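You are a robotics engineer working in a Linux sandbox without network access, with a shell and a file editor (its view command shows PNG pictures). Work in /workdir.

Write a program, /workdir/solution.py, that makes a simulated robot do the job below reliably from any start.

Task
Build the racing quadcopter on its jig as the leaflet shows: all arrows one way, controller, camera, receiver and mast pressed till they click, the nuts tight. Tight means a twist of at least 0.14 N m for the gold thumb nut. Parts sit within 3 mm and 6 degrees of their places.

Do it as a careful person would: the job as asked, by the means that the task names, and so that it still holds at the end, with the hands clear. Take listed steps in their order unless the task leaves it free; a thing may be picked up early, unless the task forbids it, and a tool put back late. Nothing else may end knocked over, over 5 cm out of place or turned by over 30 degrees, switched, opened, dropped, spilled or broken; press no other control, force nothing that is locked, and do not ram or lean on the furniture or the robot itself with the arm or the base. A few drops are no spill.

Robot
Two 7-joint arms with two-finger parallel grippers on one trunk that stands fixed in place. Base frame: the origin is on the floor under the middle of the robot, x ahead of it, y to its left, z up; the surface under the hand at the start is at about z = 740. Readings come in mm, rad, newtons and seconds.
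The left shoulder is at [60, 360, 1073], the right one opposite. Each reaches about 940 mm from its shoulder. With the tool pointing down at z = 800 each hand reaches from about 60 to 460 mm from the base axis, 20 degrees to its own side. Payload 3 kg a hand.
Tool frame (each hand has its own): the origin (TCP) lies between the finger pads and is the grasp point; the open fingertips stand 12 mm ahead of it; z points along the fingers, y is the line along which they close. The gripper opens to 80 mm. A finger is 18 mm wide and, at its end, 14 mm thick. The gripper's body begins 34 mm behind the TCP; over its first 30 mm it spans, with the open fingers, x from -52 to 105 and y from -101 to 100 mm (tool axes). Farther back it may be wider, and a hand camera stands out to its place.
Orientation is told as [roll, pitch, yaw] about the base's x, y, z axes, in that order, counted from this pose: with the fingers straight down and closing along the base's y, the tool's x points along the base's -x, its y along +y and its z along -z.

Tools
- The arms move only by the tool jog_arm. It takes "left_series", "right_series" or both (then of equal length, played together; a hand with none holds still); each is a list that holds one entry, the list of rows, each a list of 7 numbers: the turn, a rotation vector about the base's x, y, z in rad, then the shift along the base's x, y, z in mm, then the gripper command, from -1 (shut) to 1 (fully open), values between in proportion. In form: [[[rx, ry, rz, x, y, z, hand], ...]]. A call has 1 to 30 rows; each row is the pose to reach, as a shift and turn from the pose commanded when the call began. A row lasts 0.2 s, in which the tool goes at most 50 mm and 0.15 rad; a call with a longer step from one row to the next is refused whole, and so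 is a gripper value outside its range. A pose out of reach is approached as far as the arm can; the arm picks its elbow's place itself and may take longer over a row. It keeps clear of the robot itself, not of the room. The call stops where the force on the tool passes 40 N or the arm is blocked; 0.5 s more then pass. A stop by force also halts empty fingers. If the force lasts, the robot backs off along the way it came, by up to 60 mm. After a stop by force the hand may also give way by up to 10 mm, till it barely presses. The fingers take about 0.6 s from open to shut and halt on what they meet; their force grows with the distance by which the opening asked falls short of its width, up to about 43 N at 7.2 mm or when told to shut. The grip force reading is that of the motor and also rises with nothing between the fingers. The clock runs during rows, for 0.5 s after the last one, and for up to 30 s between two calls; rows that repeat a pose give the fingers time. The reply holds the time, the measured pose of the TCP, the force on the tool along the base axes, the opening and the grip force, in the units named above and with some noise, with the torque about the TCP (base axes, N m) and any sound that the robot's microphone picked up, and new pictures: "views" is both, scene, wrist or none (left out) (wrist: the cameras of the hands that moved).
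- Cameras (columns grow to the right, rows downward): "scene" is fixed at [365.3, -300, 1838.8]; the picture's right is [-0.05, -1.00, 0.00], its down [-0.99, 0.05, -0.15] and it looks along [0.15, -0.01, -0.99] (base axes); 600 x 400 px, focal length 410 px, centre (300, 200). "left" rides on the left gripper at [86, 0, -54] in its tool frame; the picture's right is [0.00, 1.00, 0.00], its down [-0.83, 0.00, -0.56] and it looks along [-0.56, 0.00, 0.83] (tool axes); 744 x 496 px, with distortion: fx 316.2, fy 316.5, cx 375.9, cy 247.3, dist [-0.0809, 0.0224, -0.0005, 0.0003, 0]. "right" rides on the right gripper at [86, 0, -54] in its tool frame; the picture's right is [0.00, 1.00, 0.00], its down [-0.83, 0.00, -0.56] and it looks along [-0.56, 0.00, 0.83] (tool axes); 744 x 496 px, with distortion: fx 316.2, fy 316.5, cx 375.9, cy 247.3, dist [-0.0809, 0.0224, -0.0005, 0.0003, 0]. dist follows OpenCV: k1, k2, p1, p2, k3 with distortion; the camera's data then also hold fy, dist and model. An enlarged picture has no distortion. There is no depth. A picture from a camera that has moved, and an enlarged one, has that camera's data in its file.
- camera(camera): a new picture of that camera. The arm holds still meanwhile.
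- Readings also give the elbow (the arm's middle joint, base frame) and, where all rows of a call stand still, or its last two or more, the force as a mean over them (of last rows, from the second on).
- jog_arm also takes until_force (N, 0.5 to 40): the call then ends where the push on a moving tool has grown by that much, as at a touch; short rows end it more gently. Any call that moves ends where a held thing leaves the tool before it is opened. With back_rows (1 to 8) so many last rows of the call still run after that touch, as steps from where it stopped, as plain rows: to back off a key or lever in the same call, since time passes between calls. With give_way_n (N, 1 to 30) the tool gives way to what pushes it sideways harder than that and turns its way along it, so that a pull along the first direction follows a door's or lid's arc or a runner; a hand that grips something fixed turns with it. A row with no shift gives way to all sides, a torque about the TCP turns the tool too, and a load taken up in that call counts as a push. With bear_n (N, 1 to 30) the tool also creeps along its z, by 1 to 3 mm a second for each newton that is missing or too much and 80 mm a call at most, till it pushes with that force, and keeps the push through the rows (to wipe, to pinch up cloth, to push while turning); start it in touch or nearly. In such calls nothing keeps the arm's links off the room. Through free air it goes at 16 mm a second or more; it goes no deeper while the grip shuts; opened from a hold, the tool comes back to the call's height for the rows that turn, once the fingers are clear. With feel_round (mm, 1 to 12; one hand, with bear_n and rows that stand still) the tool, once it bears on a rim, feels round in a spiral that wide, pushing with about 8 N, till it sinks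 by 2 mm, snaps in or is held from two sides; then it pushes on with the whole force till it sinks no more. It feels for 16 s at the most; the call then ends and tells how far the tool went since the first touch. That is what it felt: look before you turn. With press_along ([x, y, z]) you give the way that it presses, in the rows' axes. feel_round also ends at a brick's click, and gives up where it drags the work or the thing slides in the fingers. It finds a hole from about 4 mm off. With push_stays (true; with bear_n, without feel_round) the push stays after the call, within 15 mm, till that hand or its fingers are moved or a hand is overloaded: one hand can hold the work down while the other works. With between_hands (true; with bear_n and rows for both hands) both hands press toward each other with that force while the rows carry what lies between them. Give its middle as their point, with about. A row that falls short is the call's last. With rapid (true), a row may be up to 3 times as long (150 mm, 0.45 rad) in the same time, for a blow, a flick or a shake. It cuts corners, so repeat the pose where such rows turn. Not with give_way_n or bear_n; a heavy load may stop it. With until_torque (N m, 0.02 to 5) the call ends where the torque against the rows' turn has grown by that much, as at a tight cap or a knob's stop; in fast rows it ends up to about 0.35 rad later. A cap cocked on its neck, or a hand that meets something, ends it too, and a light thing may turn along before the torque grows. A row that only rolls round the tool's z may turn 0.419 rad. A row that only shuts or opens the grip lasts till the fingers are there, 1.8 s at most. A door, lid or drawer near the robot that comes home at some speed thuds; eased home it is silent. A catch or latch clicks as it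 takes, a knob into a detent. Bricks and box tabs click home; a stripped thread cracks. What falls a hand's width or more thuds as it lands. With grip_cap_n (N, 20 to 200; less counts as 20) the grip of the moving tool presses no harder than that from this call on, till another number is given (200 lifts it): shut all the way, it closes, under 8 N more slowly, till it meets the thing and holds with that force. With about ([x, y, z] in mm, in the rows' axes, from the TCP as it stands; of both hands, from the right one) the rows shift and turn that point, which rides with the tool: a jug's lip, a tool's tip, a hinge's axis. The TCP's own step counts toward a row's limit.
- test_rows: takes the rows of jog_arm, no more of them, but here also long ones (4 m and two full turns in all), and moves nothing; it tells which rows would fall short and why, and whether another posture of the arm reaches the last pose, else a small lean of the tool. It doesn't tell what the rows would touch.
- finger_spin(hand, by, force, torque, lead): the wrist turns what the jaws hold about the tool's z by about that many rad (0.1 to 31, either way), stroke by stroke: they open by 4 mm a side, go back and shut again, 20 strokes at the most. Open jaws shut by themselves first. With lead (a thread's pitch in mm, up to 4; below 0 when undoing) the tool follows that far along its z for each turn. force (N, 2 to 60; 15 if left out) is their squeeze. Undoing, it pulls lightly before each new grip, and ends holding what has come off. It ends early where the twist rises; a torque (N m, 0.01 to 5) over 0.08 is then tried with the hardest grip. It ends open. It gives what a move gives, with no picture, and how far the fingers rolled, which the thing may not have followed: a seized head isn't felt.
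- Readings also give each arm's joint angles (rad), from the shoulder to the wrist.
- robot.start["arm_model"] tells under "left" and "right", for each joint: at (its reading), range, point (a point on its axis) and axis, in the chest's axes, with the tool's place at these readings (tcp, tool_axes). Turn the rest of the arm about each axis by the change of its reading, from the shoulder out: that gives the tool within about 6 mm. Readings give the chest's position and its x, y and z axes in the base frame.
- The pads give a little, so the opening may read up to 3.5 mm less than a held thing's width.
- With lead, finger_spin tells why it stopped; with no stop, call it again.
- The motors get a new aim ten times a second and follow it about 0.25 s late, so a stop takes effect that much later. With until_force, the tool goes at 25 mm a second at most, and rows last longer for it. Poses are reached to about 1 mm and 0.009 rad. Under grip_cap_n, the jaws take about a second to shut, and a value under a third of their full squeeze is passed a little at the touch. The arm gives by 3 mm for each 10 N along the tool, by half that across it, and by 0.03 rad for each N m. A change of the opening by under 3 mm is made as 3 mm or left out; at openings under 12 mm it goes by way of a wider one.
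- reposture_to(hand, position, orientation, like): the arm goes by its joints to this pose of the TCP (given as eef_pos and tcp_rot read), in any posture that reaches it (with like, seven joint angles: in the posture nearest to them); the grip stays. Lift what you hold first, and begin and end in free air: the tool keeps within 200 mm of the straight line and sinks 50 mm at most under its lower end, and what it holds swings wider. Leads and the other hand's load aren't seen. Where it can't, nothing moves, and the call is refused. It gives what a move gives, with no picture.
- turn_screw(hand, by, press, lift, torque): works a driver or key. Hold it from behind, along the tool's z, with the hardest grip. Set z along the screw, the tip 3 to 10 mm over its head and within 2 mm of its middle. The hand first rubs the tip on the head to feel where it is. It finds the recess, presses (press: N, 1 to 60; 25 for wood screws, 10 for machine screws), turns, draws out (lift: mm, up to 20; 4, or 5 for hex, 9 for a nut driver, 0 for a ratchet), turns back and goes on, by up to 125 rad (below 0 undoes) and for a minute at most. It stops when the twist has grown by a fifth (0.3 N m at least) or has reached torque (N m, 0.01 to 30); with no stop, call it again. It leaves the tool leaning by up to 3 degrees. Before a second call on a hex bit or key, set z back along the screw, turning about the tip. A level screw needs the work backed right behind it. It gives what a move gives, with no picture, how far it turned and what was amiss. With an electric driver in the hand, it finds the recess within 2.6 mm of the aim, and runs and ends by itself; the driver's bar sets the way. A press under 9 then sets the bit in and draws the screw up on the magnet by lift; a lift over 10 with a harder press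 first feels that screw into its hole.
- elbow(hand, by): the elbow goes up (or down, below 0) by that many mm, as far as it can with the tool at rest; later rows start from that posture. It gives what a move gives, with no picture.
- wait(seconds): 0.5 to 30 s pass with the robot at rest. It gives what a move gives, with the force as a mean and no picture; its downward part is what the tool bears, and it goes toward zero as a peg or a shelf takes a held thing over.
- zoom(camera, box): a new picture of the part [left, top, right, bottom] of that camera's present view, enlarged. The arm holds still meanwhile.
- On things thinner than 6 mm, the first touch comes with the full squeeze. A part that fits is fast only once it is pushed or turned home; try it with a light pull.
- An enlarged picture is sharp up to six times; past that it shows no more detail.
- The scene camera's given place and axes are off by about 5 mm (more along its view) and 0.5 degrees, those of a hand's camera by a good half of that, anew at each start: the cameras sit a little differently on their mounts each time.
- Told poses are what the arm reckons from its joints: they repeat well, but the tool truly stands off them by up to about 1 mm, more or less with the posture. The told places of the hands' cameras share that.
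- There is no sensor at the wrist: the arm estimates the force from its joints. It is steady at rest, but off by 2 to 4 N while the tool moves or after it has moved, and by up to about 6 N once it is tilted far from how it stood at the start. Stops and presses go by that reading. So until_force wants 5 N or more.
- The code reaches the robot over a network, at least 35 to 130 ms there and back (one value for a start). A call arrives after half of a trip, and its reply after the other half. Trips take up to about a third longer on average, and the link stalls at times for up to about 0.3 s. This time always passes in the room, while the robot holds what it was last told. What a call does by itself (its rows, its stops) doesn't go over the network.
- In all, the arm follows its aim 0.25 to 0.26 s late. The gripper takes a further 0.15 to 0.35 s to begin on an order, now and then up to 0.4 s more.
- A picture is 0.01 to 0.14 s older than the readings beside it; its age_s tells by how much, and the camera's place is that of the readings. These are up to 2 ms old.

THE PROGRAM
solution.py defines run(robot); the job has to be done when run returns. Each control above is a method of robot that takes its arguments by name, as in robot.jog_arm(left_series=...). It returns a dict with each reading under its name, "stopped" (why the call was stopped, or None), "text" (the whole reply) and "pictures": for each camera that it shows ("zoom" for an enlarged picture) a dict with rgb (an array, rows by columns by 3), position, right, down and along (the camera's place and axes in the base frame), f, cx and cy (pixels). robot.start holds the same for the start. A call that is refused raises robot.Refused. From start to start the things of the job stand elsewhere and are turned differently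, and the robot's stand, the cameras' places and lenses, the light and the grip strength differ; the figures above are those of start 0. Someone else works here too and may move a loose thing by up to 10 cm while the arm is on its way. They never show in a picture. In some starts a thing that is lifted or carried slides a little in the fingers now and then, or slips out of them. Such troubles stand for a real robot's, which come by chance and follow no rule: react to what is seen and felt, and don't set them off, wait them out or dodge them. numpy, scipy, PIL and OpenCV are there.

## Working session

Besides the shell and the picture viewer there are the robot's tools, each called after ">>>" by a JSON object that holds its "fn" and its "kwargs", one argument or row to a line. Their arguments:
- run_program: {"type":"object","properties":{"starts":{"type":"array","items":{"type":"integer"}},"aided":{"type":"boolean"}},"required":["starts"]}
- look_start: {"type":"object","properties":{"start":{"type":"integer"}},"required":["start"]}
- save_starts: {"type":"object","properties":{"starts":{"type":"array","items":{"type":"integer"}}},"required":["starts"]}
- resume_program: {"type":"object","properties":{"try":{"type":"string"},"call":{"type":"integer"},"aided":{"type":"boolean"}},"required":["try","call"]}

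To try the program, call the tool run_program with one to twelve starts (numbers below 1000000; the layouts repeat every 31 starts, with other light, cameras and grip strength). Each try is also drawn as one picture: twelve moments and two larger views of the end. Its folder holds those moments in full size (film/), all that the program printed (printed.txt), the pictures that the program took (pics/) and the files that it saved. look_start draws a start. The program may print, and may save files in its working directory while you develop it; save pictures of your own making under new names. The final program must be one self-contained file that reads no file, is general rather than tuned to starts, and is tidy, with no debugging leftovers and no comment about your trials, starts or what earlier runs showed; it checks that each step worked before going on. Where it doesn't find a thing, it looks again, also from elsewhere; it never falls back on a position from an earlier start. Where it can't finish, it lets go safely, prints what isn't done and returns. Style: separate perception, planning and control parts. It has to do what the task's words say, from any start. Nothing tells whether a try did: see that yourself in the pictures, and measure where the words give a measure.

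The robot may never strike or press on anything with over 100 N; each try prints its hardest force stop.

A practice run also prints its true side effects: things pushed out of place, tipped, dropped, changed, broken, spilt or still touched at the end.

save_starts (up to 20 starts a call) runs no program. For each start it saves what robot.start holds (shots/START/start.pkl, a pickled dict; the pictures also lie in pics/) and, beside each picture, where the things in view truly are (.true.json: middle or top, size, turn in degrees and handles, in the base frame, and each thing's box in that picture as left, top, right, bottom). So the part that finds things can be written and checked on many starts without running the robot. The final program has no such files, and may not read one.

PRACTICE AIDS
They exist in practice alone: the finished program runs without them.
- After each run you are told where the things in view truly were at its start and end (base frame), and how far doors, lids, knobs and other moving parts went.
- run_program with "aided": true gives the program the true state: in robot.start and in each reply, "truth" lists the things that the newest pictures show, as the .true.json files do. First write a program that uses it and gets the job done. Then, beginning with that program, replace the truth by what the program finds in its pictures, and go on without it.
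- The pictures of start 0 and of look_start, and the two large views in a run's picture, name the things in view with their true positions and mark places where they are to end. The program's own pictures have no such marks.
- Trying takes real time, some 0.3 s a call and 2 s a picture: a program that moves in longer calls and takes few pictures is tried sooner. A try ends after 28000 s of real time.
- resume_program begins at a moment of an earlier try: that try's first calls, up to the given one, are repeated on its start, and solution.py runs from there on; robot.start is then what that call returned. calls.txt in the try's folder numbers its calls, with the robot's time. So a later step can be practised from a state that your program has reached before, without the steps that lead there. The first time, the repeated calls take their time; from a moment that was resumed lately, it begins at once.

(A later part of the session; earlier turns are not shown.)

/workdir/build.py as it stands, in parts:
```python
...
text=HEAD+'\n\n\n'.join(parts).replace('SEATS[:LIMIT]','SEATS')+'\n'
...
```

View /workdir/runs/040_start274/film.png

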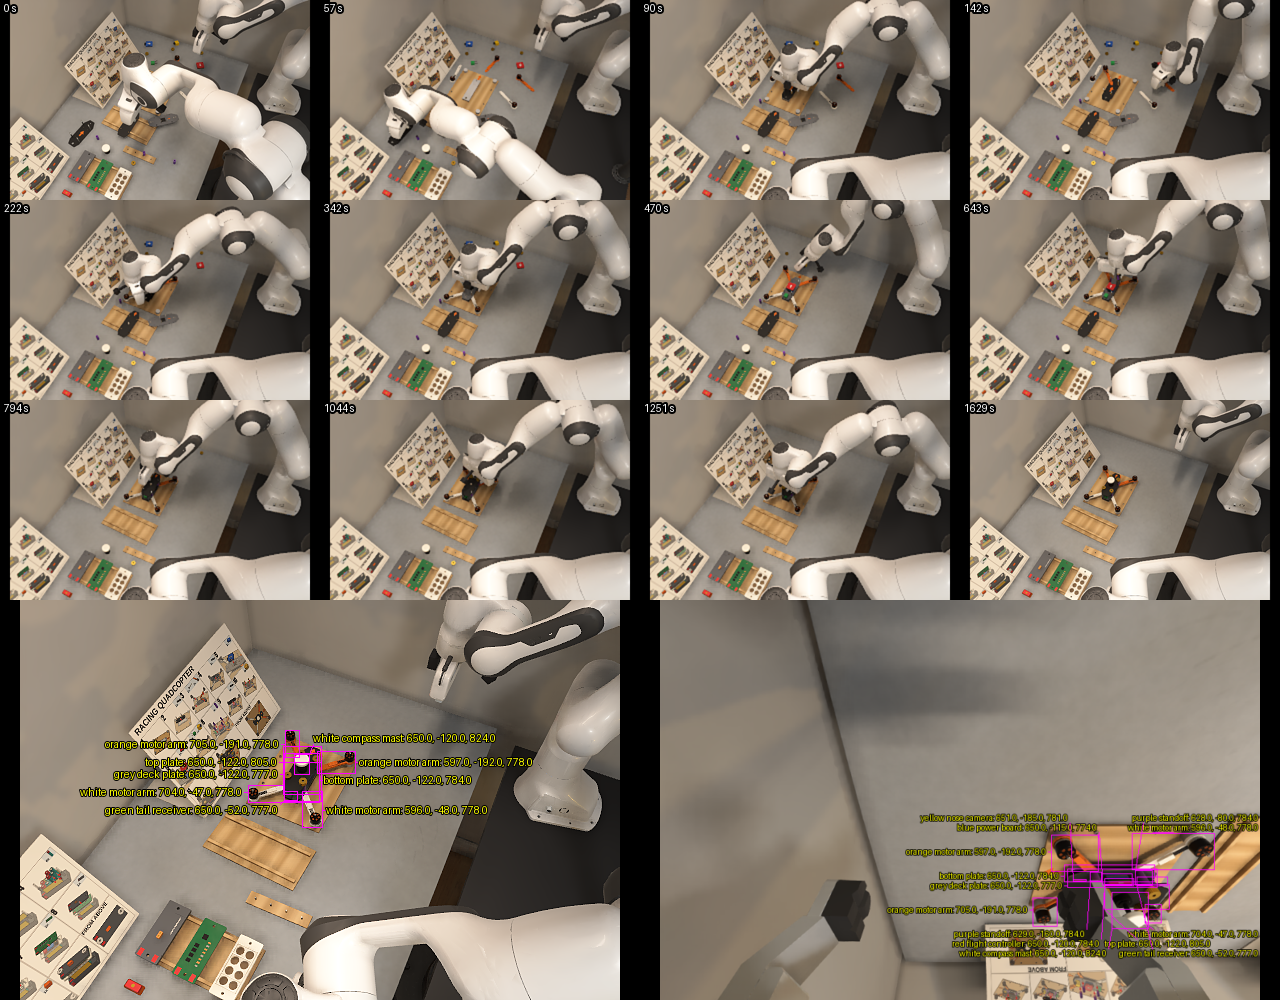

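```bash
cd /workdir && cat > tmp/ends.py <<'E'
import sys,glob
from PIL import Image, ImageDraw
fs=[sorted(glob.glob(d+'/film/*.png'))[-1] for d in sorted(glob.glob(f'/workdir/runs/{sys.argv[1]}_start*'))]
ims=[Image.open(f).convert('RGB') for f in fs]; print(ims[0].size)
w,h=ims[0].size; W,H=480,int(480*h/w)
o=Image.new('RGB',(W*4,H*((len(ims)+3)//4)))
for i,(f,im) in enumerate(zip(fs,ims)):
    im=im.resize((W,H),Image.LANCZOS); ImageDraw.Draw(im).text((4,4),f.split('/')[3]+' '+f.split('/')[-1],fill='yellow'); o.paste(im,(W*(i%4),H*(i//4)))
o.save('/workdir/tmp/o.png')
E
python3 tmp/ends.py 040
```

```text
(640, 400)
```

View /workdir/tmp/o.png

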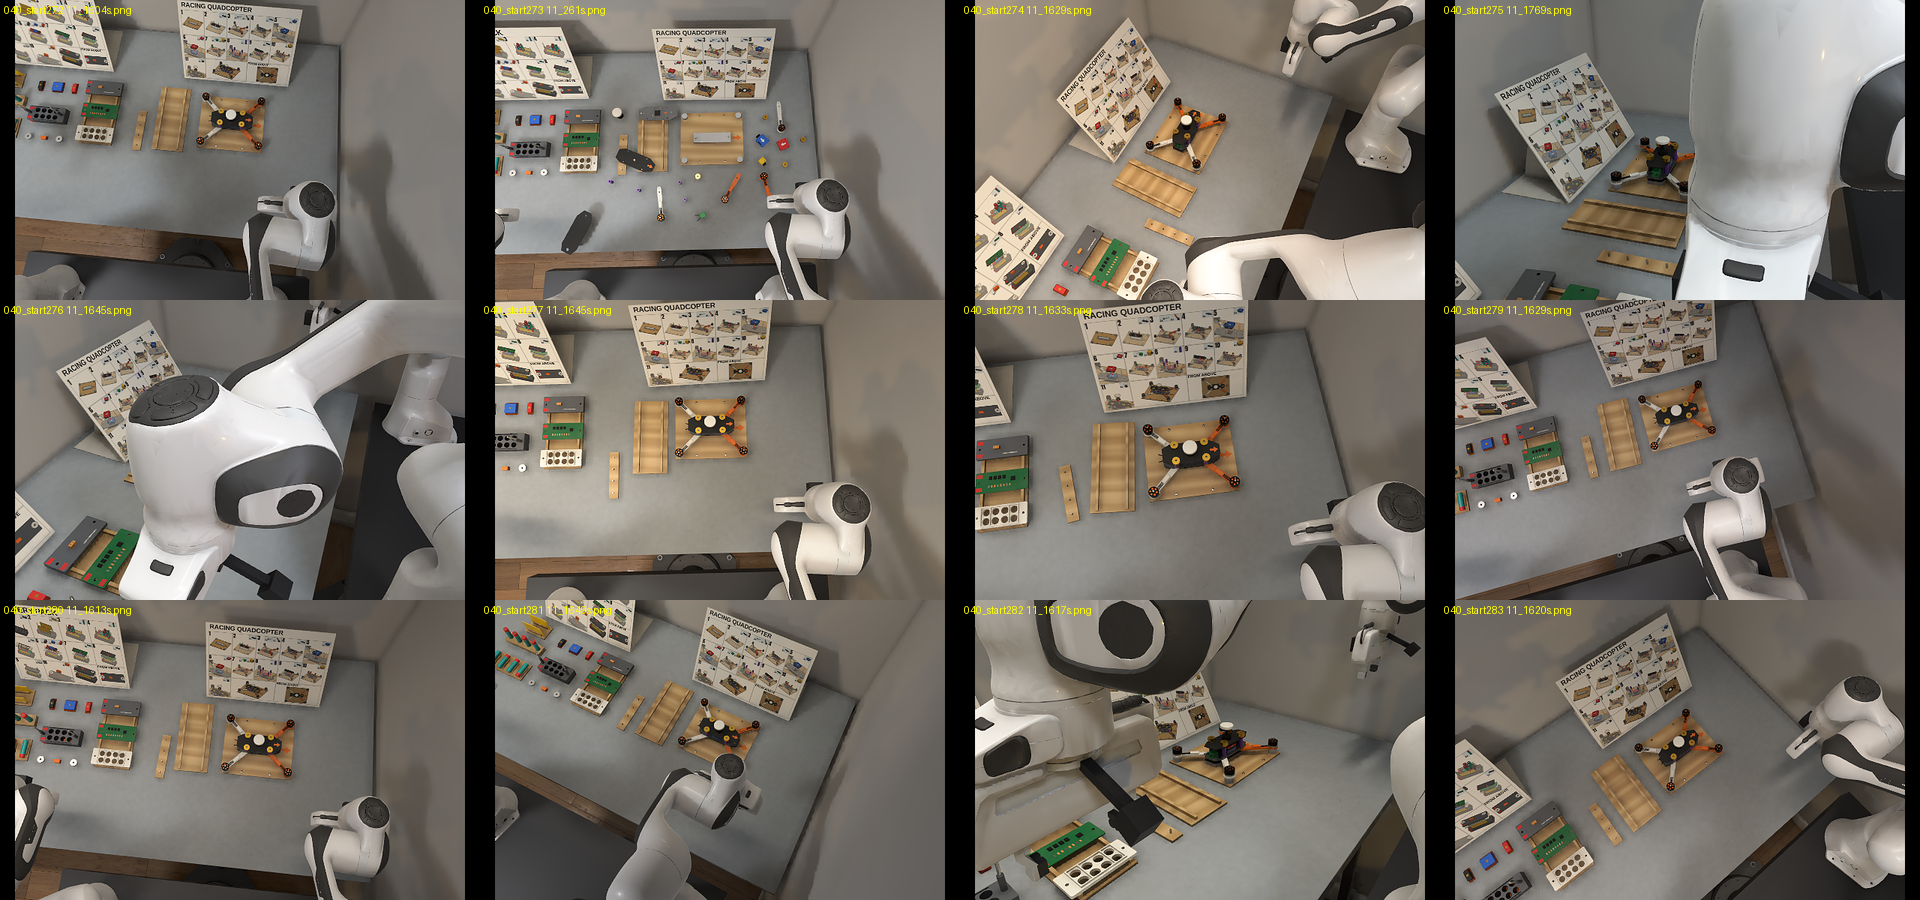

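```bash
cd /workdir && cat src/b_models.py src/c_world.py
```

```text
# =====================================================================================
# The kit. A part's frame has its origin on the underside, x along the arrow and z up.
# =====================================================================================

def arrow(x, length, z):
    half = [(x - length / 2, 0.13 * length), (x, 0.13 * length), (x, 0.35 * length), (x + length / 2, 0)]
    return at_height(mirrored(half), z)


def hole(x, y, radius, z):
    return None, at_height(circle(x, y, radius), z)


def pin(x, y, radius, low, high, bevel, run=None):
    return lathe(x, y, (radius, low), (radius, high - (run or bevel)), (radius - bevel, high))


def four(x, y):
    return [(x, y), (x, -y), (-x, y), (-x, -y)]


def block(half_x, half_y, bevel, low, high):
    half = [(-half_x, half_y - bevel), (bevel - half_x, half_y), (half_x - bevel, half_y), (half_x, half_y - bevel)]
    return prism(mirrored(half), low, high)


def motor_arm(colour):
    """The origin is at the hole for the stud, and the motor lies along x."""
    return Shape([(colour, prism(mirrored([(-21, 5), (-8, 8.5), (84, 7.1)]), 0, 5)),
                  (colour, cylinder(96, 0, 15.5, 0, 5)), (colour, rounded_box(34, 60, -5.8, 5.8, 3, 10, 1.2)),
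                  ("black", box(60, 83, -3.9, 3.9, 4, 6.6)), (None, cylinder(96, 0, 12, 5, 10)),
                  ("black", pin(96, 0, 13.9, 10, 24, 0.8)), (None, pin(96, 0, 2.5, 24, 34, 0.5))],
                 [hole(0, 0, 2.7, 5), hole(-15, 0, 1.75, 5)]
                 + [hole(96 + x, y, 2.55, 24) for x, y in circle(0, 0, 8.5, 6)])


STUDS = four(40, 22)
POSTS = four(15.25, 15.25)
PLATE = prism(mirrored([(-75, 18), (-52, 29), (52, 29), (80, 14)]), 0, 3)
BOARD = mirrored([(-20.5, 16.5), (-19.33, 19.33), (-16.5, 20.5), (16.5, 20.5), (19.33, 19.33), (20.5, 16.5)])
STUD_HOLES = [hole(x, y, 2.8, 3) for x, y in STUDS]
KEY_HOLES = [hole(-5, 0, 2.7, 0), hole(5.5, 0, 1.7, 0)]

SHAPES = {
    "jig": Shape(
        [("wood", box(-124.3, 124.3, -106.3, 106.3, 0, 6)), (None, box(-71.75, 74.65, -19.8, 19.8, 6, 17.6)),
         (None, pin(-63, 0, 4.9, 17.6, 24.9, 0.8)), (None, pin(65.9, 0, 3, 17.6, 24.9, 0.8))]
        + [(None, cylinder(x, y, 11.75, 6, 20.6)) for x, y in four(107.5, 89.6)],
        [("orange", arrow(99.8, 35.8, 6))], spacing=2),
    "rack": Shape(
        [("wood", box(-130, 130, -57.5, 57.5, 0, 5))]
        + [("wood", box(-130, 130, y - 4, y + 4, 5, 15)) for y in (-39.5, 39.5)], spacing=3),
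    "peg strip": Shape(
        [("wood", box(-80, 80, -16, 16, 0, 5.5))] + [(None, cylinder(x, 0, 2.2, 5.5, 16)) for x in (-60, -20, 20, 60)],
        spacing=2),
    "leaflet": Shape(
        [("white", np.array([(x, y, z) for y in (-210, 210) for x, z in ((0, 0), (131, 266.5), (132, 266), (1, 0))])),
         (None, np.array([(x, y, z) for y in (-209, 209) for x, z in ((2, 0), (62, 120), (165, 0))]))], spacing=5),
    "bottom plate": Shape(
        [("black", PLATE)] + [(None, pin(x, y, 2.5, 3, 52.4, 1, 1.2)) for x, y in STUDS]
        + [(None, pin(x, y, 1.4, 3, 7.6, 0.5)) for x, y in four(29.39, 11.39)],
        [("orange", arrow(0, 32.2, 3.15)), hole(-63, 0, 5.25, 3), hole(66, 0, 3.25, 3)]),
    "orange arm": motor_arm("orange"),
    "white arm": motor_arm("white"),
    "deck plate": Shape(
        [("grey", PLATE)] + [(None, pin(x, y, 1.5, 3, 22.4, 0.6, 1.2)) for x, y in POSTS]
        + [(None, pin(x, 0, radius, 3, 8, 0.6)) for x, radius in ((-64, 2.5), (-53.5, 1.5), (56, 2.5), (66.5, 1.5))],
        [("orange", arrow(31, 14.1, 3.1)), ("black", at_height(mirrored([(-11.5, 11.5), (11.5, 11.5)]), 3.2))]
        + STUD_HOLES),
    "power board": Shape(
        [("blue", prism(BOARD, 0, 9)), ("black", rod((-25, -9, 4.5), (-25, 9, 4.5), 4.35))],
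        [("white", arrow(0, 20.1, 9)), ("black", at_height([(-9, -15), (9, -15), (9, -19), (-9, -19)], 9))]
        + [hole(x, y, 1.9, 9) for x, y in POSTS]),
    "controller": Shape(
        [("red", prism(BOARD, 4.3, 10)), ("black", prism(BOARD, 0, 4.3))],
        [("white", arrow(0, 20.1, 10))] + [hole(x, y, 1.9, 10) for x, y in POSTS]),
    "receiver": Shape(
        [("green", rounded_box(-10.9, 10.9, -9.4, 9.4, 6.4, 16, 1.4)), ("green", block(10.7, 9.2, 0.8, 0, 6.4))]
        + [("black", rod((-10.9, 5.2 * side, 11.7), (-26.8, 10.9 * side, 15.4), 1.3)) for side in (1, -1)],
        KEY_HOLES),
    "camera": Shape(
        [("yellow", rounded_box(-11, 11, -9.5, 9.5, 5.5, 24, 2.1)), ("yellow", block(10.9, 9.4, 1.2, 0, 5.5)),
         ("black", apply(shift(0, 0, 14.5) @ turn(0, np.pi / 2, 0), pin(0, 0, 6.9, 11, 20, 1)))], KEY_HOLES),
    "standoff": Shape([("purple", cylinder(0, 0, 6, 0, 30))], [hole(0, 0, 2.9, 30)]),
    "top plate": Shape(
        [("black", PLATE), (None, pin(0, 0, 4, 3, 12.2, 1))], [("orange", arrow(64, 22.2, 3.1))] + STUD_HOLES),
    "nut": Shape([("yellow", cylinder(0, 0, 10.3, 3, 12)), (None, cylinder(0, 0, 7.3, 0, 3))],
                 [hole(0, 0, 2.8, z) for z in (12, 0)] * 3),  # the hole counts thrice, as the knurled rim tells little
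    "mast": Shape(
        [("white", lathe(0, 0, (19, 36), (19, 41), (18.6, 42.5), (17.5, 43.6), (16, 44))),
         ("black", cylinder(0, 0, 14, 0, 9.5)), ("black", cylinder(0, 0, 8.6, 9.5, 12.2)),
         ("black", cylinder(0, 0, 4, 12.2, 36))]),
}


def alike(kind, other_kind):
    return SHAPES[kind].colours[0] == SHAPES[other_kind].colours[0] or "plate" in kind and "plate" in other_kind


ROUND = ("standoff", "nut", "mast")
SIDES = [(0, 1, 0), (0, -1, 0)]
ARM_FALLS = [(-0.07, 1, 0.08), (-0.07, -1, 0.08), (-0.22, 0.9, 1), (-0.22, -0.9, 1), (0, 0, 1)]
FALLEN = {  # the directions, in a part's frame, that can point down when it does not stand upright
    "bottom plate": [(0, 0, 1), (0, 1, 0.09), (0, -1, 0.09)], "orange arm": ARM_FALLS, "white arm": ARM_FALLS,
    "power board": [(0, 0, 1), (1, 0, 0)] + SIDES, "controller": [(0, 0, 1), (1, 0, 0), (-1, 0, 0)] + SIDES,
    "receiver": SIDES + [(0, 0, 1), (1, 0, 0)], "camera": SIDES + [(0, 0, 1), (-1, 0, 0)], "standoff": [(0, 1, 0)],
    "nut": [(0, 0, 1), (0, 1, 0)], "mast": [(0, 1, -0.14), (0, 0, 1)]}
PROPPED = dict.fromkeys(("deck plate", "top plate"), [(0, 1, -0.62), (0, -1, -0.62)])  # likewise, against the studs


def grounded(shape, pose):
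    """The pose shifted so that the shape touches the level of the origin, with its middle over that."""
    return shift(*-apply(pose, shape.middle)[:2], -lowest(shape, pose)) @ pose


def tipped(kind, down):
    """A thing's pose on a level top when that direction of its own points down."""
    down = unit(np.array(down, float))
    axis = np.cross(down, -UP)
    axis = unit(axis) if axis.any() else np.array([1.0, 0, 0])
    return grounded(SHAPES[kind], turn(*axis * np.arccos(-down[2])))


@functools.cache
def rests(kind):
    """The poses in which a thing can lie on a level top; upright comes first."""
    return [tipped(kind, down) for down in [-UP] + FALLEN.get(kind, [])]


def rest_of(kind, pose):
    """The number of the rest that this pose is nearest to."""
    if kind in ROUND:
        return int(np.argmin([abs(rest[2, 2] - pose[2, 2]) for rest in rests(kind)]))
    return int(np.argmax([rest[2, :3] @ pose[2, :3] for rest in rests(kind)]))


TOOL_DOWN = np.diag([-1.0, 1.0, -1.0, 1.0])
FULLY_OPEN = 80.0


def finger_solids(width):
    """The two fingers, that far apart, in the tool's frame: pads, tips and their slanted stems."""
    side = [(-8.55, -5.3), (8.55, -5.3), (8.55, 9.85), (6.2, 12), (-6.2, 12), (-8.55, 9.85)]
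    stem = [(8.55, 8.1, -5.3), (8.55, 15.6, -5.3), (10.6, 25.05, -22.5), (10.6, 17.4, -22.5)]
    finger = [np.array([(x, y, z) for x, z in side for y in faces]) for faces in ((-0.1, 9.45), (9.45, 14.3))]
    finger.append(np.array([(sign * x, y, z) for sign in (1, -1) for x, y, z in stem]))
    return [apply(turn(z=angle) @ shift(y=width / 2), solid) for angle in (0, np.pi) for solid in finger]


def palm_solids(width):
    """The rest of the hand: the fingers' roots, the body, the box and the camera on it, and the flange."""
    roots = [apply(turn(z=angle) @ shift(y=width / 2), box(-10.6, 10.6, 11, 26, -34, -22.5)) for angle in (0, np.pi)]
    body = np.vstack([box(-21, 21, -101, 101, -36, -34), box(-32, 32, -104, 104, -100, -60)])
    return roots + [body, box(-53, -26, -16, 16, -84, -46), box(26, 106, -22, 22, -85, -58),
                    box(72, 106, -16, 16, -60, -43), cylinder(0, 0, 48, -160, -88)]


@functools.lru_cache(maxsize=8)
def hand_shape(width):
    return Shape([(None, solid) for solid in finger_solids(width) + palm_solids(width)[:3]], spacing=50)


# A seat: where a part belongs in the jig's frame, how far above that its holes meet the pins, and how it is made fast.
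Seat = namedtuple("Seat", "kind pose entry fastening", defaults=[None])
ARM_SEATS = [Seat("orange arm" if x > 0 else "white arm", flat(x, y, 21, np.arctan2(np.sign(y), np.sign(x))), 49.4)
             for x, y in STUDS]
SEATS = ([Seat("bottom plate", shift(z=18), 7)] + ARM_SEATS
         + [Seat("deck plate", shift(z=26), 44.4), Seat("power board", shift(z=30), 18.4),
            Seat("controller", shift(z=39.1), 9.3, "click"), Seat("receiver", shift(-59, 0, 29), 5, "click"),
            Seat("camera", shift(61, 0, 29), 5, "click")]
         + [Seat("standoff", shift(x, y, 29), 41.4) for x, y in STUDS] + [Seat("top plate", shift(z=59), 11.4)]
         + [Seat("nut", shift(x, y, 62), 8.4, "thread") for x, y in STUDS] + [Seat("mast", shift(z=62), 9.2, "click")])
KIT = Counter(seat.kind for seat in SEATS)

# A pinch: a point between two faces, the line across them (None if the part is round there), their distance,
# how far past the point the fingertips should and must reach, and a cost. Those under 1 are firm enough for fitting.
# In a skew pinch the pads do not lie flat on faces, so the part may turn between them.
Pinch = namedtuple("Pinch", "point axis width sink least cost skew", defaults=[False])
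ALONG, ACROSS = (1, 0, 0), (0, 1, 0)


def edge_pinches(*places):
    return [Pinch((x, 0, 1.5), ACROSS, 58, 4, 0.8, abs(x) / 40) for x in places]


MOTOR_PINCH = Pinch((96, 0, 17), None, 27.8, 5, 2, 2)
ARM_PINCHES = [Pinch((46, 0, 2.5), ACROSS, 15.4, 4, 1, 0), Pinch((30, 0, 2.5), ACROSS, 15.8, 4, 1, 0.5),
               Pinch((62, 0, 2.5), ACROSS, 14.9, 4, 1, 0.6), MOTOR_PINCH,
               Pinch((47, 0, 5), (0, 0, 1), 10, 5, 0, 3), Pinch((72, 0, 3.3), (0, 0, 1), 6.6, 5, 0, 3.5)]
BOARD_PINCHES = [Pinch((0, 0, 5), ACROSS, 41, 4, 1, 0), Pinch((0, 0, 5), (0, 0, 1), 10, 5, 1, 2)] + [
    Pinch((0, 0, 5), (1, y, 0), 54.7, 4, 1, 3) for y in (1, -1)]
PINCHES = {
    "bottom plate": edge_pinches(0, 9, -9) + [Pinch((x, 0, 42), ACROSS, 49, 6, 2, 2) for x in (40, -40)]
    + [Pinch((x, y, 40), None, 5, 6, 3, 4) for x, y in STUDS],
    "deck plate": edge_pinches(0, 10, -10, 25, -25) + [Pinch((0, 0, 14), (1, y, 0), 46.1, 5, 2, 3) for y in (1, -1)]
    + [Pinch((0, y, 14), ALONG, 33.5, 5, 2, 2.5) for y in (15.25, -15.25)]
    + [Pinch((x, 0, 14), ACROSS, 33.5, 5, 2, 2.5) for x in (15.25, -15.25)],
    "top plate": edge_pinches(0, 12, -12, 25, -25, 38, -38) + [Pinch((0, 0, 8), None, 8, 4, 2, 2.5)],
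    "orange arm": ARM_PINCHES, "white arm": ARM_PINCHES,
    "power board": BOARD_PINCHES + [Pinch((-4.4, 0, 4.5), ALONG, 49.9, 4, 2, 1.5)],
    "controller": BOARD_PINCHES + [Pinch((0, 0, 5), ALONG, 41, 4, 1, 0.2)],
    "receiver": [Pinch((0, 0, 9), ACROSS, 18.8, 5, 2, 0), Pinch((0, 0, 8), (0, 0, 1), 16, 5, 2, 1)],
    "camera": [Pinch((0, 0, 14.5), ACROSS, 19, 5, 2, 0), Pinch((4.5, 0, 14.5), ALONG, 31, 8, 3, 1),
               Pinch((0, 0, 12), (0, 0, 1), 24, 6, 2, 1)],
    "standoff": [Pinch((0, 0, 24), None, 12, 5, 2.5, 0), Pinch((0, 0, 6), None, 12, 5, 2.5, 1),
                 Pinch((0, 0, 15), (0, 0, 1), 30, 5, 2.5, 1)],
    "nut": [Pinch((0, 0, 7.5), None, 20.2, 5, 2.5, 0), Pinch((0, 0, 6), (0, 0, 1), 12, 5, 2.5, 1)],
    "mast": [Pinch((0, 0, 38.5), None, 38, 6, 2.5, 0), Pinch((0, 0, 5), None, 28, 5, 2.5, 1.5),
             Pinch((0, 0, 22), (0, 0, 1), 44, 5, 2.5, 2)],
}
# =====================================================================================
# The world: what stands where, and how high the hand has to be to clear it
# =====================================================================================

TIGHT, WIDE, ROOMY = 1.2, 4.0, 12.0  # sideways margins: for the fingers, for the rest of the hand, and on the way
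Load = namedtuple("Load", "thing hold pinch")  # a part in the hand, its pose in the tool's frame, and where it is held


def looked_up(first, heights, places, pitch=1.0):
    """The heights of a grid with an empty border, at these places."""
    rows, columns = (np.clip(places[..., k] / pitch - first[k] + 0.5, 0, heights.shape[k] - 1).astype(np.intp)
                     for k in (0, 1))
    return heights[rows, columns]


class Thing:
    """Something on the table; doubt is how far off (mm) its pose may be."""

    def __init__(self, kind, pose, doubt):
        self.kind, self.shape, self.seat = kind, SHAPES[kind], None
        self.put(pose, doubt)

    def put(self, pose, doubt):
        self.pose, self.doubt, self.reliefs = pose, doubt, {}
        self.middle, corners = apply(pose, self.shape.middle), apply(pose, self.shape.corners)
        self.low, self.high = corners.min(0), corners.max(0)
        self.bounds = np.array([self.low - [doubt + 1, doubt + 1, 1e3], self.high + [doubt + 1, doubt + 1, 30]])

    @property
    def body(self):
        return self.shape, self.pose

    def heights(self, places, margin):
        """How high the thing reaches within that margin of each place; 0 where it is farther off."""
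        if not self.reliefs:
            first, top, _, _ = self.shape.relief(self.pose)
            self.reliefs[0] = first, np.maximum(top, 0)
        grow = round(margin + self.doubt) if margin else 0
        if grow not in self.reliefs:
            first, top = self.reliefs[0]
            disc = cv2.getStructuringElement(cv2.MORPH_ELLIPSE, (2 * grow + 1,) * 2)
            self.reliefs[grow] = first - grow, cv2.dilate(np.pad(top, grow), disc)
        return looked_up(*self.reliefs[grow], places)

    def hides(self, point, eye):
        back = inverse(self.pose)
        return self.shape.hides(apply(back, [point]), apply(back, eye), 8)[0]

    def reaches_over(self, other):
        return other.heights(apply(self.pose, part_points(self.kind)), 0).astype(bool).mean() > 0.05

    def lies_on(self, other):
        if (self.low[:2] > other.high[:2]).any() or (self.high[:2] < other.low[:2]).any():
            return False
        first, _, owner, foot = self.shape.relief(self.pose)
        below = other.heights(np.argwhere(owner >= 0) + first, 0)
        gaps = (foot[owner >= 0] - below)[below > 0]
        return len(gaps) > 8 and np.median(gaps) > -2.5


class World:
    def __init__(self, level):
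        self.level, self.things, self.walls, self.jig = level, [], [], None
        self.hints, self.misses, self.random = [], [], np.random.default_rng(0)
        self.clutter = np.zeros(2), np.zeros((1, 1), np.float32), 1.0

    def loose(self, *kinds):
        return [thing for thing in self.things if thing.kind in (kinds or KIT) and not thing.seat]

    def fixed(self):
        return [thing for thing in self.things if thing.kind not in KIT or thing.seat]

    def others(self, *left_out):
        return [thing for thing in self.things if thing not in left_out]

    def missing(self, kind):
        return KIT[kind] - sum(thing.kind == kind for thing in self.things)

    def mistakable(self, kind):
        """The parts that may pass for one of this kind: the loose ones, and the seated ones of its colour."""
        return [thing for thing in self.things if thing.kind in KIT and (not thing.seat or alike(thing.kind, kind))]

    def misses_at(self, thing, pinch):
        """How often a pinch of this sort has failed on a part where it lies now."""
        return sum((kind, other.axis, other.width) == (thing.kind, pinch.axis, pinch.width)
                   and norm(place - thing.middle) < 25 for kind, other, place in self.misses)

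    def in_work_area(self, place):
        x, y, _ = place - self.jig.middle
        within_walls = all(place @ out < distance for out, distance in self.walls)
        return within_walls and place[0] > 245 and x < 420 and abs(y) < 560

    def occupant(self, seat):
        return next((thing for thing in self.things if thing.seat is seat), None)

    def open_seats(self, *kinds):
        return [seat for seat in SEATS if seat.kind in (kinds or KIT) and not self.occupant(seat)]

    def finished_build(self):
        return [Thing(seat.kind, self.jig.pose @ seat.pose, 0.0) for seat in SEATS]

    def to_come(self, seat):
        """The parts that will be built in between now and this seat's turn."""
        earlier = itertools.takewhile(lambda pair: pair[0] is not seat, zip(SEATS, self.finished_build))
        return [thing for other, thing in earlier if not self.occupant(other)]

    def heights(self, places, margin, things):
        """How high the table, the walls or these things reach within that margin of each place."""
        heights = np.full(places.shape[:-1], self.level, np.float32)
        low, high = places.min(-2), places.max(-2)
        bounds = np.array([thing.bounds for thing in things]).reshape(-1, 2, 3)[..., :places.shape[-1]]
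        nears = ((bounds[:, 0] - margin < high[..., None, :]) & (bounds[:, 1] + margin > low[..., None, :])).all(-1).T
        for thing, near in itertools.compress(zip(things, nears), nears.any(tuple(range(1, nears.ndim)))):
            heights[near] = np.maximum(heights[near], thing.heights(places[..., :2][near], margin))
        for (x, y, _), distance in self.walls:
            if np.maximum(low[..., :2] * (x, y), high[..., :2] * (x, y)).sum(-1).max() > distance - margin:
                heights[x * places[..., 0] + y * places[..., 1] > distance - margin] = 1e4
        return heights

    def rise(self, points, margin, things):
        """How far each set of points has to go up to be over all that is within the margin; far below zero, a bound."""
        return np.maximum((self.heights(points, margin, things) - points[..., 2]).max(-1), -30)

    def clutter_at(self, places):
        """How high something that is no known thing may reach at each place."""
        first, heights, pitch = self.clutter
        return self.level + looked_up(first, heights, places, pitch)


def skin_of(solids, spacing):
    """Points over the outside of these solids."""
    points = np.vstack([solid.skin(spacing) for solid in solids])
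    return points[np.min([solid.gaps(points) for solid in solids], axis=0) > -1]


@functools.cache
def part_points(kind):
    return skin_of(SHAPES[kind].solids, 3.5)


PAD = box(-9, 9, 0, 14.3, -5.3, 12)
FINGER_POINTS = skin_of([Solid(corners) for corners in (PAD, finger_solids(0)[2], palm_solids(0)[0])], 2.6)
PALM_POINTS = skin_of([Solid(corners) for corners in palm_solids(0)[2:]], 8.0)
PALM_POINTS = PALM_POINTS[(PALM_POINTS[:, 2] > -99) | (norm(PALM_POINTS[:, :2]) > 45)]


def finger_points(width):
    one = FINGER_POINTS + [0, width / 2, 0]
    return np.vstack([one, one * [-1, -1, 1]])


def finger_rise(world, poses, width, things, margin=TIGHT):
    return world.rise(placed(poses, finger_points(width)), margin, things) + 0.3


def palm_rise(world, poses, things, margin=WIDE):
    return world.rise(placed(poses, PALM_POINTS), margin, things) + 2.5


def hand_rise(world, poses, width, things, margin=TIGHT):
    return np.maximum(finger_rise(world, poses, width, things, margin), palm_rise(world, poses, things))
```

```bash
cd /workdir && cat src/l_rig.py; cat tmp/f5.py tmp/f3.py
```

```text
# =====================================================================================
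# Control, part 2: moving the arms about, and looking for things
# =====================================================================================

STATIONS = {  # for each round of looking: the camera's place from the jig, how steeply it looks down, and its turn
    "right": [[(-220, -230, 80, 0), (30, -240, 65, 0), (10, 0, 65, 0), (-220, 30, 80, 0)],
              [(-280, -120, 88, 0), (-100, -240, 75, -35), (90, -230, 58, -20), (-90, 60, 75, 20)]],
    "left": [[(-220, 390, 80, 0), (-110, 220, 68, 0), (10, 400, 65, 0)],
             [(-270, 280, 88, 0), (-100, 430, 75, -25), (70, 330, 58, 0)]]}


class Unfinished(Exception):
    """The job cannot go on."""


class Rig:
    """The two arms. One works while the other one is parked, and an empty hand travels open."""

    def __init__(self, robot, world):
        self.hands = {side: Hand(robot, side) for side in PARKS}
        left, right = (hand.arm for hand in self.hands.values())
        self.planners = {"left": Planner(world, left, right), "right": Planner(world, right, left)}
        self.working, self.knocks = self.hands["left"], 0

    def lift_clear(self, hand, least=0.0):
        planner = self.planners[hand.side]
        widths = [hand.width] if hand.load else [hand.width, (hand.width + FULLY_OPEN) / 2, FULLY_OPEN]
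        heights = [planner.hover(hand.pose, width, hand.load, least)[2, 3] - hand.pose[2, 3] for width in widths]
        if max(heights) > 0.5:
            hand.go(raised(hand.pose, max(heights)))

    def travel(self, hand, *poses):
        """Takes the hand to the first pose, in free air, in a stance that suits the rest. Returns whether it did."""
        if self.working not in (None, hand):
            self.park()
        self.working = hand
        self.lift_clear(hand)
        if not hand.load and hand.opening < FULLY_OPEN:
            hand.grip(FULLY_OPEN)
        stops = self.planners[hand.side].route(hand.pose, hand.joints, poses, hand.width, hand.load)
        stopped = stops and any(hand.swing(*stop) for stop in stops)
        if stopped or not stops:  #dev
            log.say("travel", hand.side, stopped and hand.stopped or stopped or "no route", hand.pose[:3, 3].round(), poses[0][:3, 3].round())  #dev
        if stopped:
            self.knocks += "force" in (hand.stopped or "")
            hand.hold_still(3)
            hand.go(raised(hand.pose, 15))
            if self.knocks > 3:
                raise Unfinished("something that cannot be made out is in the hand's way")
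        return bool(stops) and not stopped

    def park(self):
        hand = self.working
        for _ in range(3):
            if self.working is None or self.travel(hand, PARKS[hand.side]):
                self.working = None
                return
            hand.go(raised(hand.pose, 40))
        raise Unfinished(f"the {hand.side} arm finds no way back")


class Scout:
    """Takes pictures, and keeps the world up to date with them."""

    def __init__(self, rig, world):
        self.rig, self.world = rig, world

    def look_from(self, hand, place, elevation, yaw=0.0, leeway=180):
        """A picture from that place of the camera, or from so much nearer; None if the hand cannot get there."""
        planner, back = self.rig.planners[hand.side], unit((hand.arm.shoulder - place) * [1, 1, 0])
        pose = turn(z=yaw) @ turn(y=elevation + np.arcsin((TOOL_DOWN @ hand.mount)[2, 2])) @ TOOL_DOWN
        for distance in range(0, leeway + 1, 20):
            pose[:3, 3] = place + distance * back - pose[:3, :3] @ hand.mount[:3, 3]
            if hand.arm.stretch(pose) < EASY_STRETCH and planner.reaches(pose):
                if planner.headroom([pose], FULLY_OPEN, None)[0] < 0 and self.rig.travel(hand, pose):
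                    hand.hold_still()
                    return hand.look()
        return None

    def look_at(self, place, count=2):
        """Up to so many pictures of a place on the table, from different sides."""
        views, bearings = [], []
        tall = [thing for thing in self.world.things
                if thing.high[2] > place[2] + 35 and norm((thing.middle - place)[:2]) > thing.shape.radius / 2]
        for hand in sorted(self.rig.hands.values(),
                           key=lambda hand: norm((place - hand.arm.shoulder)[:2]) - 150 * (hand is self.rig.working)):
            ahead = np.arctan2(*(place - hand.arm.shoulder)[1::-1])
            for elevation, aside in itertools.product((68, 56, 44), (-20, 20, 0, -50, 50)):
                bearing = ahead + aside * DEG
                eye = place - apply(turn(z=bearing) @ turn(y=elevation * DEG), (250, 0, 0))
                hidden = any(thing.hides(place + 15 * UP, eye) for thing in tall)
                if len(views) < count and not hidden and all(abs(bearing - other) > 0.3 for other in bearings):
                    view = self.look_from(hand, eye, elevation * DEG, bearing, 0)
                    views, bearings = (views + [view], bearings + [bearing]) if view else (views, bearings)
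            if views:
                break
        return views

    def tour(self, hand, number):
        """Pictures of the hand's side of the table, each with the tool's pose."""
        shots = []
        for x, y, elevation, yaw in STATIONS[hand.side][number]:
            view = self.look_from(hand, self.world.jig.middle + [x, y, 330], elevation * DEG, yaw * DEG)
            shots += [(hand.pose, view)] if view else []
        return shots

    def find_jig(self):
        world, hand, views = self.world, self.rig.hands["right"], []
        ahead = hand.arm.shoulder * [1, 1, 0] + [440, 140, world.level + 340]
        world.jig = Thing("jig", shift(*ahead[:2] + [150, 0], world.level), 1.0)
        for y in (0, 170, -130):
            views += filter(None, [self.look_from(hand, ahead + [0, y, 0], 65 * DEG)])
            entry = find_wooden("jig", views, world.level, world.jig.middle)
            log("jig", entry.pose[:3, 3], entry.score)  #dev
            if entry.score > 0.55:
                world.jig.put(entry.pose, 1.0)
                return world.things.append(world.jig)
        raise Unfinished("the jig is not to be seen")

    def survey(self):
        """Finds the jig, sets the cameras right by it and by the fingers, and then finds everything else."""
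        world, hands, shots, finger_views = self.world, list(self.rig.hands.values()), [], []
        self.find_jig()
        for number, hand in enumerate(hands):
            own = self.tour(hand, 0)
            finger_views.append(mount_from_fingers(hand.look(apply(hand.pose, FINGERS.corners * 1.1)), hand.pose))
            hand.mount, hand.neutral = finger_views[-1].camera, table_colour([view.rgb for _, view in own])
            shots += [(number, tool, view) for tool, view in own]
        views = [view for _, _, view in shots]

        def remount():
            for number, tool, view in shots:
                view.camera, view.neutral, view.mask = tool @ hands[number].mount, hands[number].neutral, None

        remount()
        pose = find_wooden("jig", views, world.level, world.jig.middle).pose
        (hands[0].mount, hands[1].mount), pose = calibrate([hand.mount for hand in hands], finger_views, shots, pose)
        world.jig.put(flat(*pose[:3, 3], yaw_of(pose)), 0.3)
        world.level = pose[2, 3]
        remount()
        find_everything(world, views)
        log("missing", KIT - Counter(thing.kind for thing in world.things), [(t.kind, t.middle.round()) for t in world.things if t.kind not in KIT], world.walls)  #dev
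        for kind in self.missing_kinds():
            self.follow_hints(kind, 1)
        if self.missing_kinds():
            self.look_around(1)
        log.dump(world)  #dev

    def missing_kinds(self):
        return [kind for kind in SEARCH_ORDER if self.world.missing(kind)]

    def look_around(self, number):
        hands = sorted(self.rig.hands.values(), key=lambda hand: hand is not self.rig.working)
        self.take_stock([view for hand in hands for _, view in self.tour(hand, number)])

    def follow_hints(self, kind, wanted):
        """Takes a closer look at doubtful finds of a kind, as long as so many of it are missing."""
        for _ in range(3):
            hints = [hint for hint in self.world.hints if hint.kind == kind]
            hint = max(hints, key=lambda hint: hint.score, default=None)
            if hint and self.world.missing(kind) >= wanted:
                self.take_stock(self.look_at(apply(hint.pose, SHAPES[kind].middle)))
                self.world.hints = [other for other in self.world.hints
                                    if norm(other.pose[:3, 3] - hint.pose[:3, 3]) > 40]

    def search(self, kind, near=None):
        """Looks for a part until one more of its kind is known: round the place given, at doubtful finds, all over."""
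        missing = self.world.missing(kind)
        if near is not None:
            under = [thing for thing in self.world.fixed() if thing.kind != "leaflet"]
            top = self.world.heights(near[None, :2], ROOMY, under)
            self.take_stock(self.look_at(np.r_[near[:2], min(top[0], self.world.level + 70)], 3))
        for number in (1, 0):
            self.follow_hints(kind, missing)
            if self.world.missing(kind) >= missing:
                self.look_around(number)
        self.follow_hints(kind, missing)

    def take_stock(self, views):
        """Forgets the parts that are no longer where they were, and looks for all that are missing."""
        gone = [thing for thing in self.world.loose() if missed_in(views, thing, self.world)]
        self.world.things = self.world.others(*gone)
        log("stock", "gone", [thing.kind for thing in gone], "missing", self.missing_kinds())  #dev
        find_parts(self.world, views, self.missing_kinds(), tumbled=True)
        self.check_build(views)

    def check_build(self, views):
        """Takes note of parts that have been knocked off the build, as they can be until the deck plate is on."""
        world = self.world
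        built = [thing for thing in world.things if thing.seat and world.open_seats("deck plate")]
        large_unseen = any(SHAPES[kind].radius > 50 for kind in self.missing_kinds())  # it might hide the build
        if not large_unseen and any(knocked_off(views, thing, world) for thing in built):
            views = self.look_at(world.jig.middle + 20 * UP, 3)
            off = [thing for thing in built if knocked_off(views, thing, world)]
            log.say("knocked off", [thing.kind for thing in off])  #dev
            world.things = world.others(*(built if world.occupant(SEATS[0]) in off else off))
            find_parts(world, views, self.missing_kinds(), tumbled=True)

    def find_again(self, thing, near):
        log("find again", thing.kind, near.round())  #dev
        self.world.things = self.world.others(thing)
        self.search(thing.kind, near)

    def review(self, thing):
        """Finds a part afresh from several sides; what was known stands if that neither shows nor rules it out."""
        world, missing, views = self.world, self.world.missing(thing.kind), self.look_at(thing.middle, 3)
        ruled_out = missed_in(views, thing, world)
        world.things.remove(thing)
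        find_parts(world, views, [thing.kind], tumbled=True)
        log("review", thing.kind, ruled_out, world.missing(thing.kind) > missing)  #dev
        if world.missing(thing.kind) > missing and not ruled_out:
            world.things.append(Thing(thing.kind, thing.pose, SECOND_LOOK))

    def inspect(self, hand, thing):
        """Measures a part, and those beside it, from close by. Returns whether it is still there."""
        hand.hold_still()
        view = hand.look(np.vstack([thing.middle + box(-38, 38, -38, 38, 0, 0),
                                    apply(thing.pose, thing.shape.corners * 1.15)]))
        pose, score = close_fit(self.world, thing, view)
        log("inspect", thing.kind, round(score, 2), step_between(thing.pose, pose) * [1, 1, 1, 57, 57, 57])  #dev
        if score < SURE:
            return False
        thing.put(pose, 0.4)
        for other in self.world.loose():
            if other is not thing and other.kind == thing.kind and overlap(thing.kind, pose, other.kind, other.pose):
                self.world.things.remove(other)
            elif other.doubt > 1 and norm(other.middle - thing.middle) < 60 + other.shape.radius:
                if view.sees(apply(other.pose, other.shape.points)).mean() > 0.7:
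                    other_pose, score = close_fit(self.world, other, view)
                    if score > SURE + 0.1:
                        other.put(other_pose, 0.8)
        return True

    def measure_load(self, hand, view=None):
        """Measures how the part lies in the fingers, and returns whether that is much as it was thought to be.

        A part that cannot be made out counts as held askew.
        """
        load = hand.load
        if load.pinch.skew:
            return True
        view = view or hand.look(apply(hand.pose @ load.hold, load.thing.shape.corners * 1.3))
        measured, score = held_fit(view, hand.pose, load)
        hand.load = measured if score > 0.4 else load._replace(pinch=load.pinch._replace(skew=True))
        points = part_points(load.thing.kind)
        return norm(apply(hand.load.hold, points) - apply(load.hold, points)).max() < 3 + load.thing.shape.radius / 25

    def finds_seated(self, hand, seat):
        """Whether a part shows on its seat, from where the hand is or else from farther off."""
        home = self.world.jig.pose @ seat.pose
        hand.hold_still()
        view = hand.look(apply(home, np.vstack([SHAPES[seat.kind].corners * 1.15, box(-35, 35, -35, 35, 0, 0)])))
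        return is_seated(self.world, seat, view) or any(
            is_seated(self.world, seat, view) for view in self.look_at(apply(home, SHAPES[seat.kind].middle)))
src=open('/workdir/tmp/mock.py').read().split("if __name__")[0]; exec(src)
rng=np.random.default_rng(int(sys.argv[1])); kind=sys.argv[2]; rr=[int(a) for a in sys.argv[3].split(',')]; N=int(sys.argv[4])
for i in range(N):
    n=int(rng.integers(31)); J=setup(n); w=J.world; t0=time.time(); log.notes=[]
    J.tidy=lambda s:None
    k0=[s.kind for s in SEATS].index(kind); LIMIT=k0+1
    for s in SEATS[:k0]:
        t=w.loose(s.kind)[0]; t.put(w.jig.pose@s.pose,0); t.seat=s
    P=w.loose(kind)[0]; w.things=[t for t in w.things if t is P or t.seat or t.kind not in KIT or not t.reaches_over(w.jig)]
    r=rr[i%len(rr)]
    while True:
        T=flat(rng.uniform(300,800),rng.uniform(-500,400),w.level,rng.uniform(-3.14,3.14))@rests(kind)[r]
        pts=apply(T,part_points(kind))
        if w.heights(pts[:,:2],2,w.others(P)).max()<w.level+1 and w.clutter_at(pts).max()<w.level+1: break
    P.put(T,1.5); m=P.middle.round()
    try: J.build(); res='ok'
    except Unfinished as e: res='FAILED '+str(e)
    print(n,r,m,res,' '.join(log.notes),f'cpu {time.time()-t0:.0f}',flush=True)
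src=open('/workdir/tmp/mock.py').read().split("if __name__")[0]; exec(src)
V=True
J=setup(25); w=J.world; LIMIT=1
for t in w.things:
    if t.kind=='bottom plate': P=t
    if t.kind=='white arm' and t.middle[0]>880: t.put(flat(395,81,w.level,-174*DEG)@rests(t.kind)[0],1.5)
for yaw in (-26,26,154):
    P.seat=None; P.put(flat(300,368,w.level,yaw*DEG)@rests('bottom plate')[1],1.5)
    print('yaw',yaw,turns_to_upright('bottom plate'))
    gs=list(J.tactics.all_grasps(P,w.others(P))); print(len(gs),[(s,round(g.cost,1),g.pinch.point,J.tactics.can_take(s,g),(r:=J.tactics.first_release(P,g)) and r.turns) for s,g in gs][:40])
    try: J.build()
    except Unfinished as e: print('FAILED',e)
```

```bash
cd /workdir && grep -n "def laid_flat" -A22 src/*.py | head -50; grep -n "def lowest" -A5 src/*.py; grep -n "to_topple\|opening_for" src/*.py; cat tmp/mock.py | head -120
```

```text
src/f_sense.py:109:def laid_flat(kind, pose, level, eye):
src/f_sense.py-110-    """The nearest pose in which the thing rests on that level, moved along the line of sight."""
src/f_sense.py-111-    shape, rest = SHAPES[kind], rests(kind)[rest_of(kind, pose)]
src/f_sense.py-112-    up = rest[2, :3]
src/f_sense.py-113-    if kind in ROUND and abs(up[2]) < 0.9:
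src/f_sense.py-114-        up = np.r_[unit(pose[2, :2]) * norm(up[:2]), up[2]]
src/f_sense.py-115-    axis, middle = np.cross(pose[:3, :3] @ up, UP), apply(pose, shape.middle)
src/f_sense.py-116-    pose = shift(*middle) @ turn(*unit(axis) * np.arcsin(min(norm(axis), 1))) @ shift(*-middle) @ pose
src/f_sense.py-117-    ray = middle - eye
src/f_sense.py-118-    return shift(*ray * (level - lowest(shape, pose)) / ray[2]) @ pose
src/f_sense.py-119-
src/f_sense.py-120-
src/f_sense.py-121-def resting_fit(world, thing, pose, view):
src/f_sense.py-122-    """The fit of a loose part from about this pose, flat on what lies under it if that suits the picture."""
src/f_sense.py-123-    kind, shape = thing.kind, thing.shape
src/f_sense.py-124-    spins = 0 if kind in ROUND and pose[2, 2] > 0.9 else (0.11, max(0.02, 1.2 / shape.radius))
src/f_sense.py-125-    rough = best_step(shape, pose, [view], grid((6, 1.2), (6, 1.2), 0, 0, 0, spins), 0.7)[0]
src/f_sense.py-126-    fits = [refine(shape, start, [view], [3, 3, 2.5, 0.1, 0.1, 0.1], reaches, 300)
src/f_sense.py-127-            for start, reaches in ((rough, (1.5, 1, 0.6, 0.4, 0.3)), (pose, (5, 3, 2, 1.2, 0.7, 0.4, 0.3)))]
src/f_sense.py-128-    best = max(fits, key=lambda fit: fit.score)
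src/f_sense.py-129-    under = world.heights(apply(best.pose, part_points(kind))[:, :2], 0, [
src/f_sense.py-130-        other for other in world.others(thing) if other.low[2] < lowest(shape, best.pose) + 1
src/f_sense.py-131-        and other.kind != "leaflet" and (other.kind not in KIT or thing.lies_on(other))])
src/a_geometry.py:155:def lowest(shape, pose):
src/a_geometry.py-156-    return apply(pose, shape.corners)[:, 2].min()
src/a_geometry.py-157-
src/a_geometry.py-158-
src/a_geometry.py-159-class Solid:
src/a_geometry.py-160-    """A convex solid, as its bounding planes."""
src/i_grasp.py:143:def to_topple(load):
src/i_grasp.py:148:def opening_for(load):
src/i_grasp.py:149:    return min(load.pinch.width + 9 + 15 * to_topple(load), FULLY_OPEN)
src/i_grasp.py:160:    if to_topple(load):
src/i_grasp.py:162:    hand = np.vstack([finger_points(opening_for(load))[::2], PALM_POINTS[::3]])
src/j_tactics.py:108:            free &= hand_rise(world, tools, opening_for(load), things, WIDE) < 0.6
src/m_job.py:111:        self.let_go(hand, thing, opening_for(load), rest, 2.0)
src/m_job.py:357:            hand.grip(opening_for(load))
"""kinematic stand-in for the robot: python3 tmp/mock.py [-v] layouts"""
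exec(open('/workdir/tmp/load.py').read())
V='-v' in sys.argv
class L:
    t=0; notes=[]
    def __call__(s,*a):
        if a[0]=='take' and (a[3]!='direct' or abs(a[7])>8): s.notes.append(f"{a[1].replace(' ','')[:7]}:{a[2][0]}{dict(direct='',skew='~',relay='>')[a[3]]}"+(f"{a[7]}" if abs(a[7])>8 else '')+(f"!{a[9]}" if a[9]>688 else ''))
        if a[0]=='stroke': s.notes.append(f'HOE({a[1]},{norm(a[3]):.0f},{a[4]},{a[5]})')
        if V and a[0] in('take','set down','stroke','blocked','tidy'): print(*a,flush=True)
    def say(s,*a): print('   !',*a,flush=True)
    def __getattr__(s,k): return lambda *a:None
log=L(); LIMIT=99; SPINS=6; OFFSET=(0,0)
def jog(h,steps,**o):
    p0=h.pose; h.stopped=None
    for st in steps:
        q=h.arm.track(h.joints,moved(p0,np.array(st)))
        if q is None or h.arm.slack(q)<-0.9: print('   ! IK fail',h.side,moved(p0,np.array(st))[:3,3]); break
        h.joints=q; h.pose=moved(p0,np.array(st))
    log.t+=.2*len(steps)+.6; h.width=h.opening if h.opening else h.expect
def use(h,tool,**a):
    h.stopped='torque asked for'
    if tool=='reposture_to':
        q=np.array(a['like']); log.t+=.9+1.31*np.abs(q-h.joints).max(); h.joints=q; h.pose=h.arm.forward(q)[0]; h.stopped=None
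        if V and abs(q[2])>.1: print('   swivel',q[2])
Hand.jog=jog; Hand.use=use
_p=Handler.pinch
def pinch(s,h,t,g): h.expect=g.pinch.width-1.5; return _p(s,h,t,g)
Handler.pinch=pinch
def inspect(s,h,t):
    t.put(t.pose,.4)
    for o in s.world.loose():
        if o.doubt>1 and norm(o.middle-t.middle)<45: o.put(o.pose,.8)
    return True
Scout.inspect=inspect; Scout.measure_load=lambda s,h,v=None:True; Scout.finds_seated=lambda *a:True; Scout.take_stock=lambda *a:None
Handler.press_home=lambda *a:True
def search(s,kind,near=None): raise Unfinished('search '+kind)
Scout.search=search
def again(s,t,near):
    if not s.look_at(near): print('   ! no view',near)
    t.put(t.pose,1.5)
Scout.find_again=again; Scout.review=lambda s,t:t.put(t.pose,1.5)
class FV:
    def behind(s,b): return s
Hand.look=lambda h,a=None:FV(); build_fit=lambda w,v:Fit(w.jig.pose,1)
def setup(n):
    global J
    class R: start=pickle.load(open(f'shots/{n}/start.pkl','rb'))
    J=Job(R); d=pickle.load(open(f'worlds/{n}.pkl','rb')); w=J.world
    w.things=[Thing(*t) for t in d['things']]; w.jig=w.things[0]; w.level,w.walls,w.clutter=d['level'],d['walls'],d['clutter']
    for h in J.rig.hands.values(): h.pose=PARKS[h.side]; h.joints=h.arm.posture(h.pose)
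    J.rig.working=None
    return J
if __name__=='__main__':
  for n in [int(a) for a in sys.argv[1:] if a[0]!='-']:
    setup(n); t0=time.time(); log.t=0; log.notes=[]; print('==',n,flush=True)
    try:
        J.build()
        J.withdraw()
    except Unfinished as e: print('   FAILED',e,20-len(J.world.open_seats()))
    print('  ',' '.join(log.notes),f'sim {log.t:.0f} cpu {time.time()-t0:.0f}',flush=True)
```

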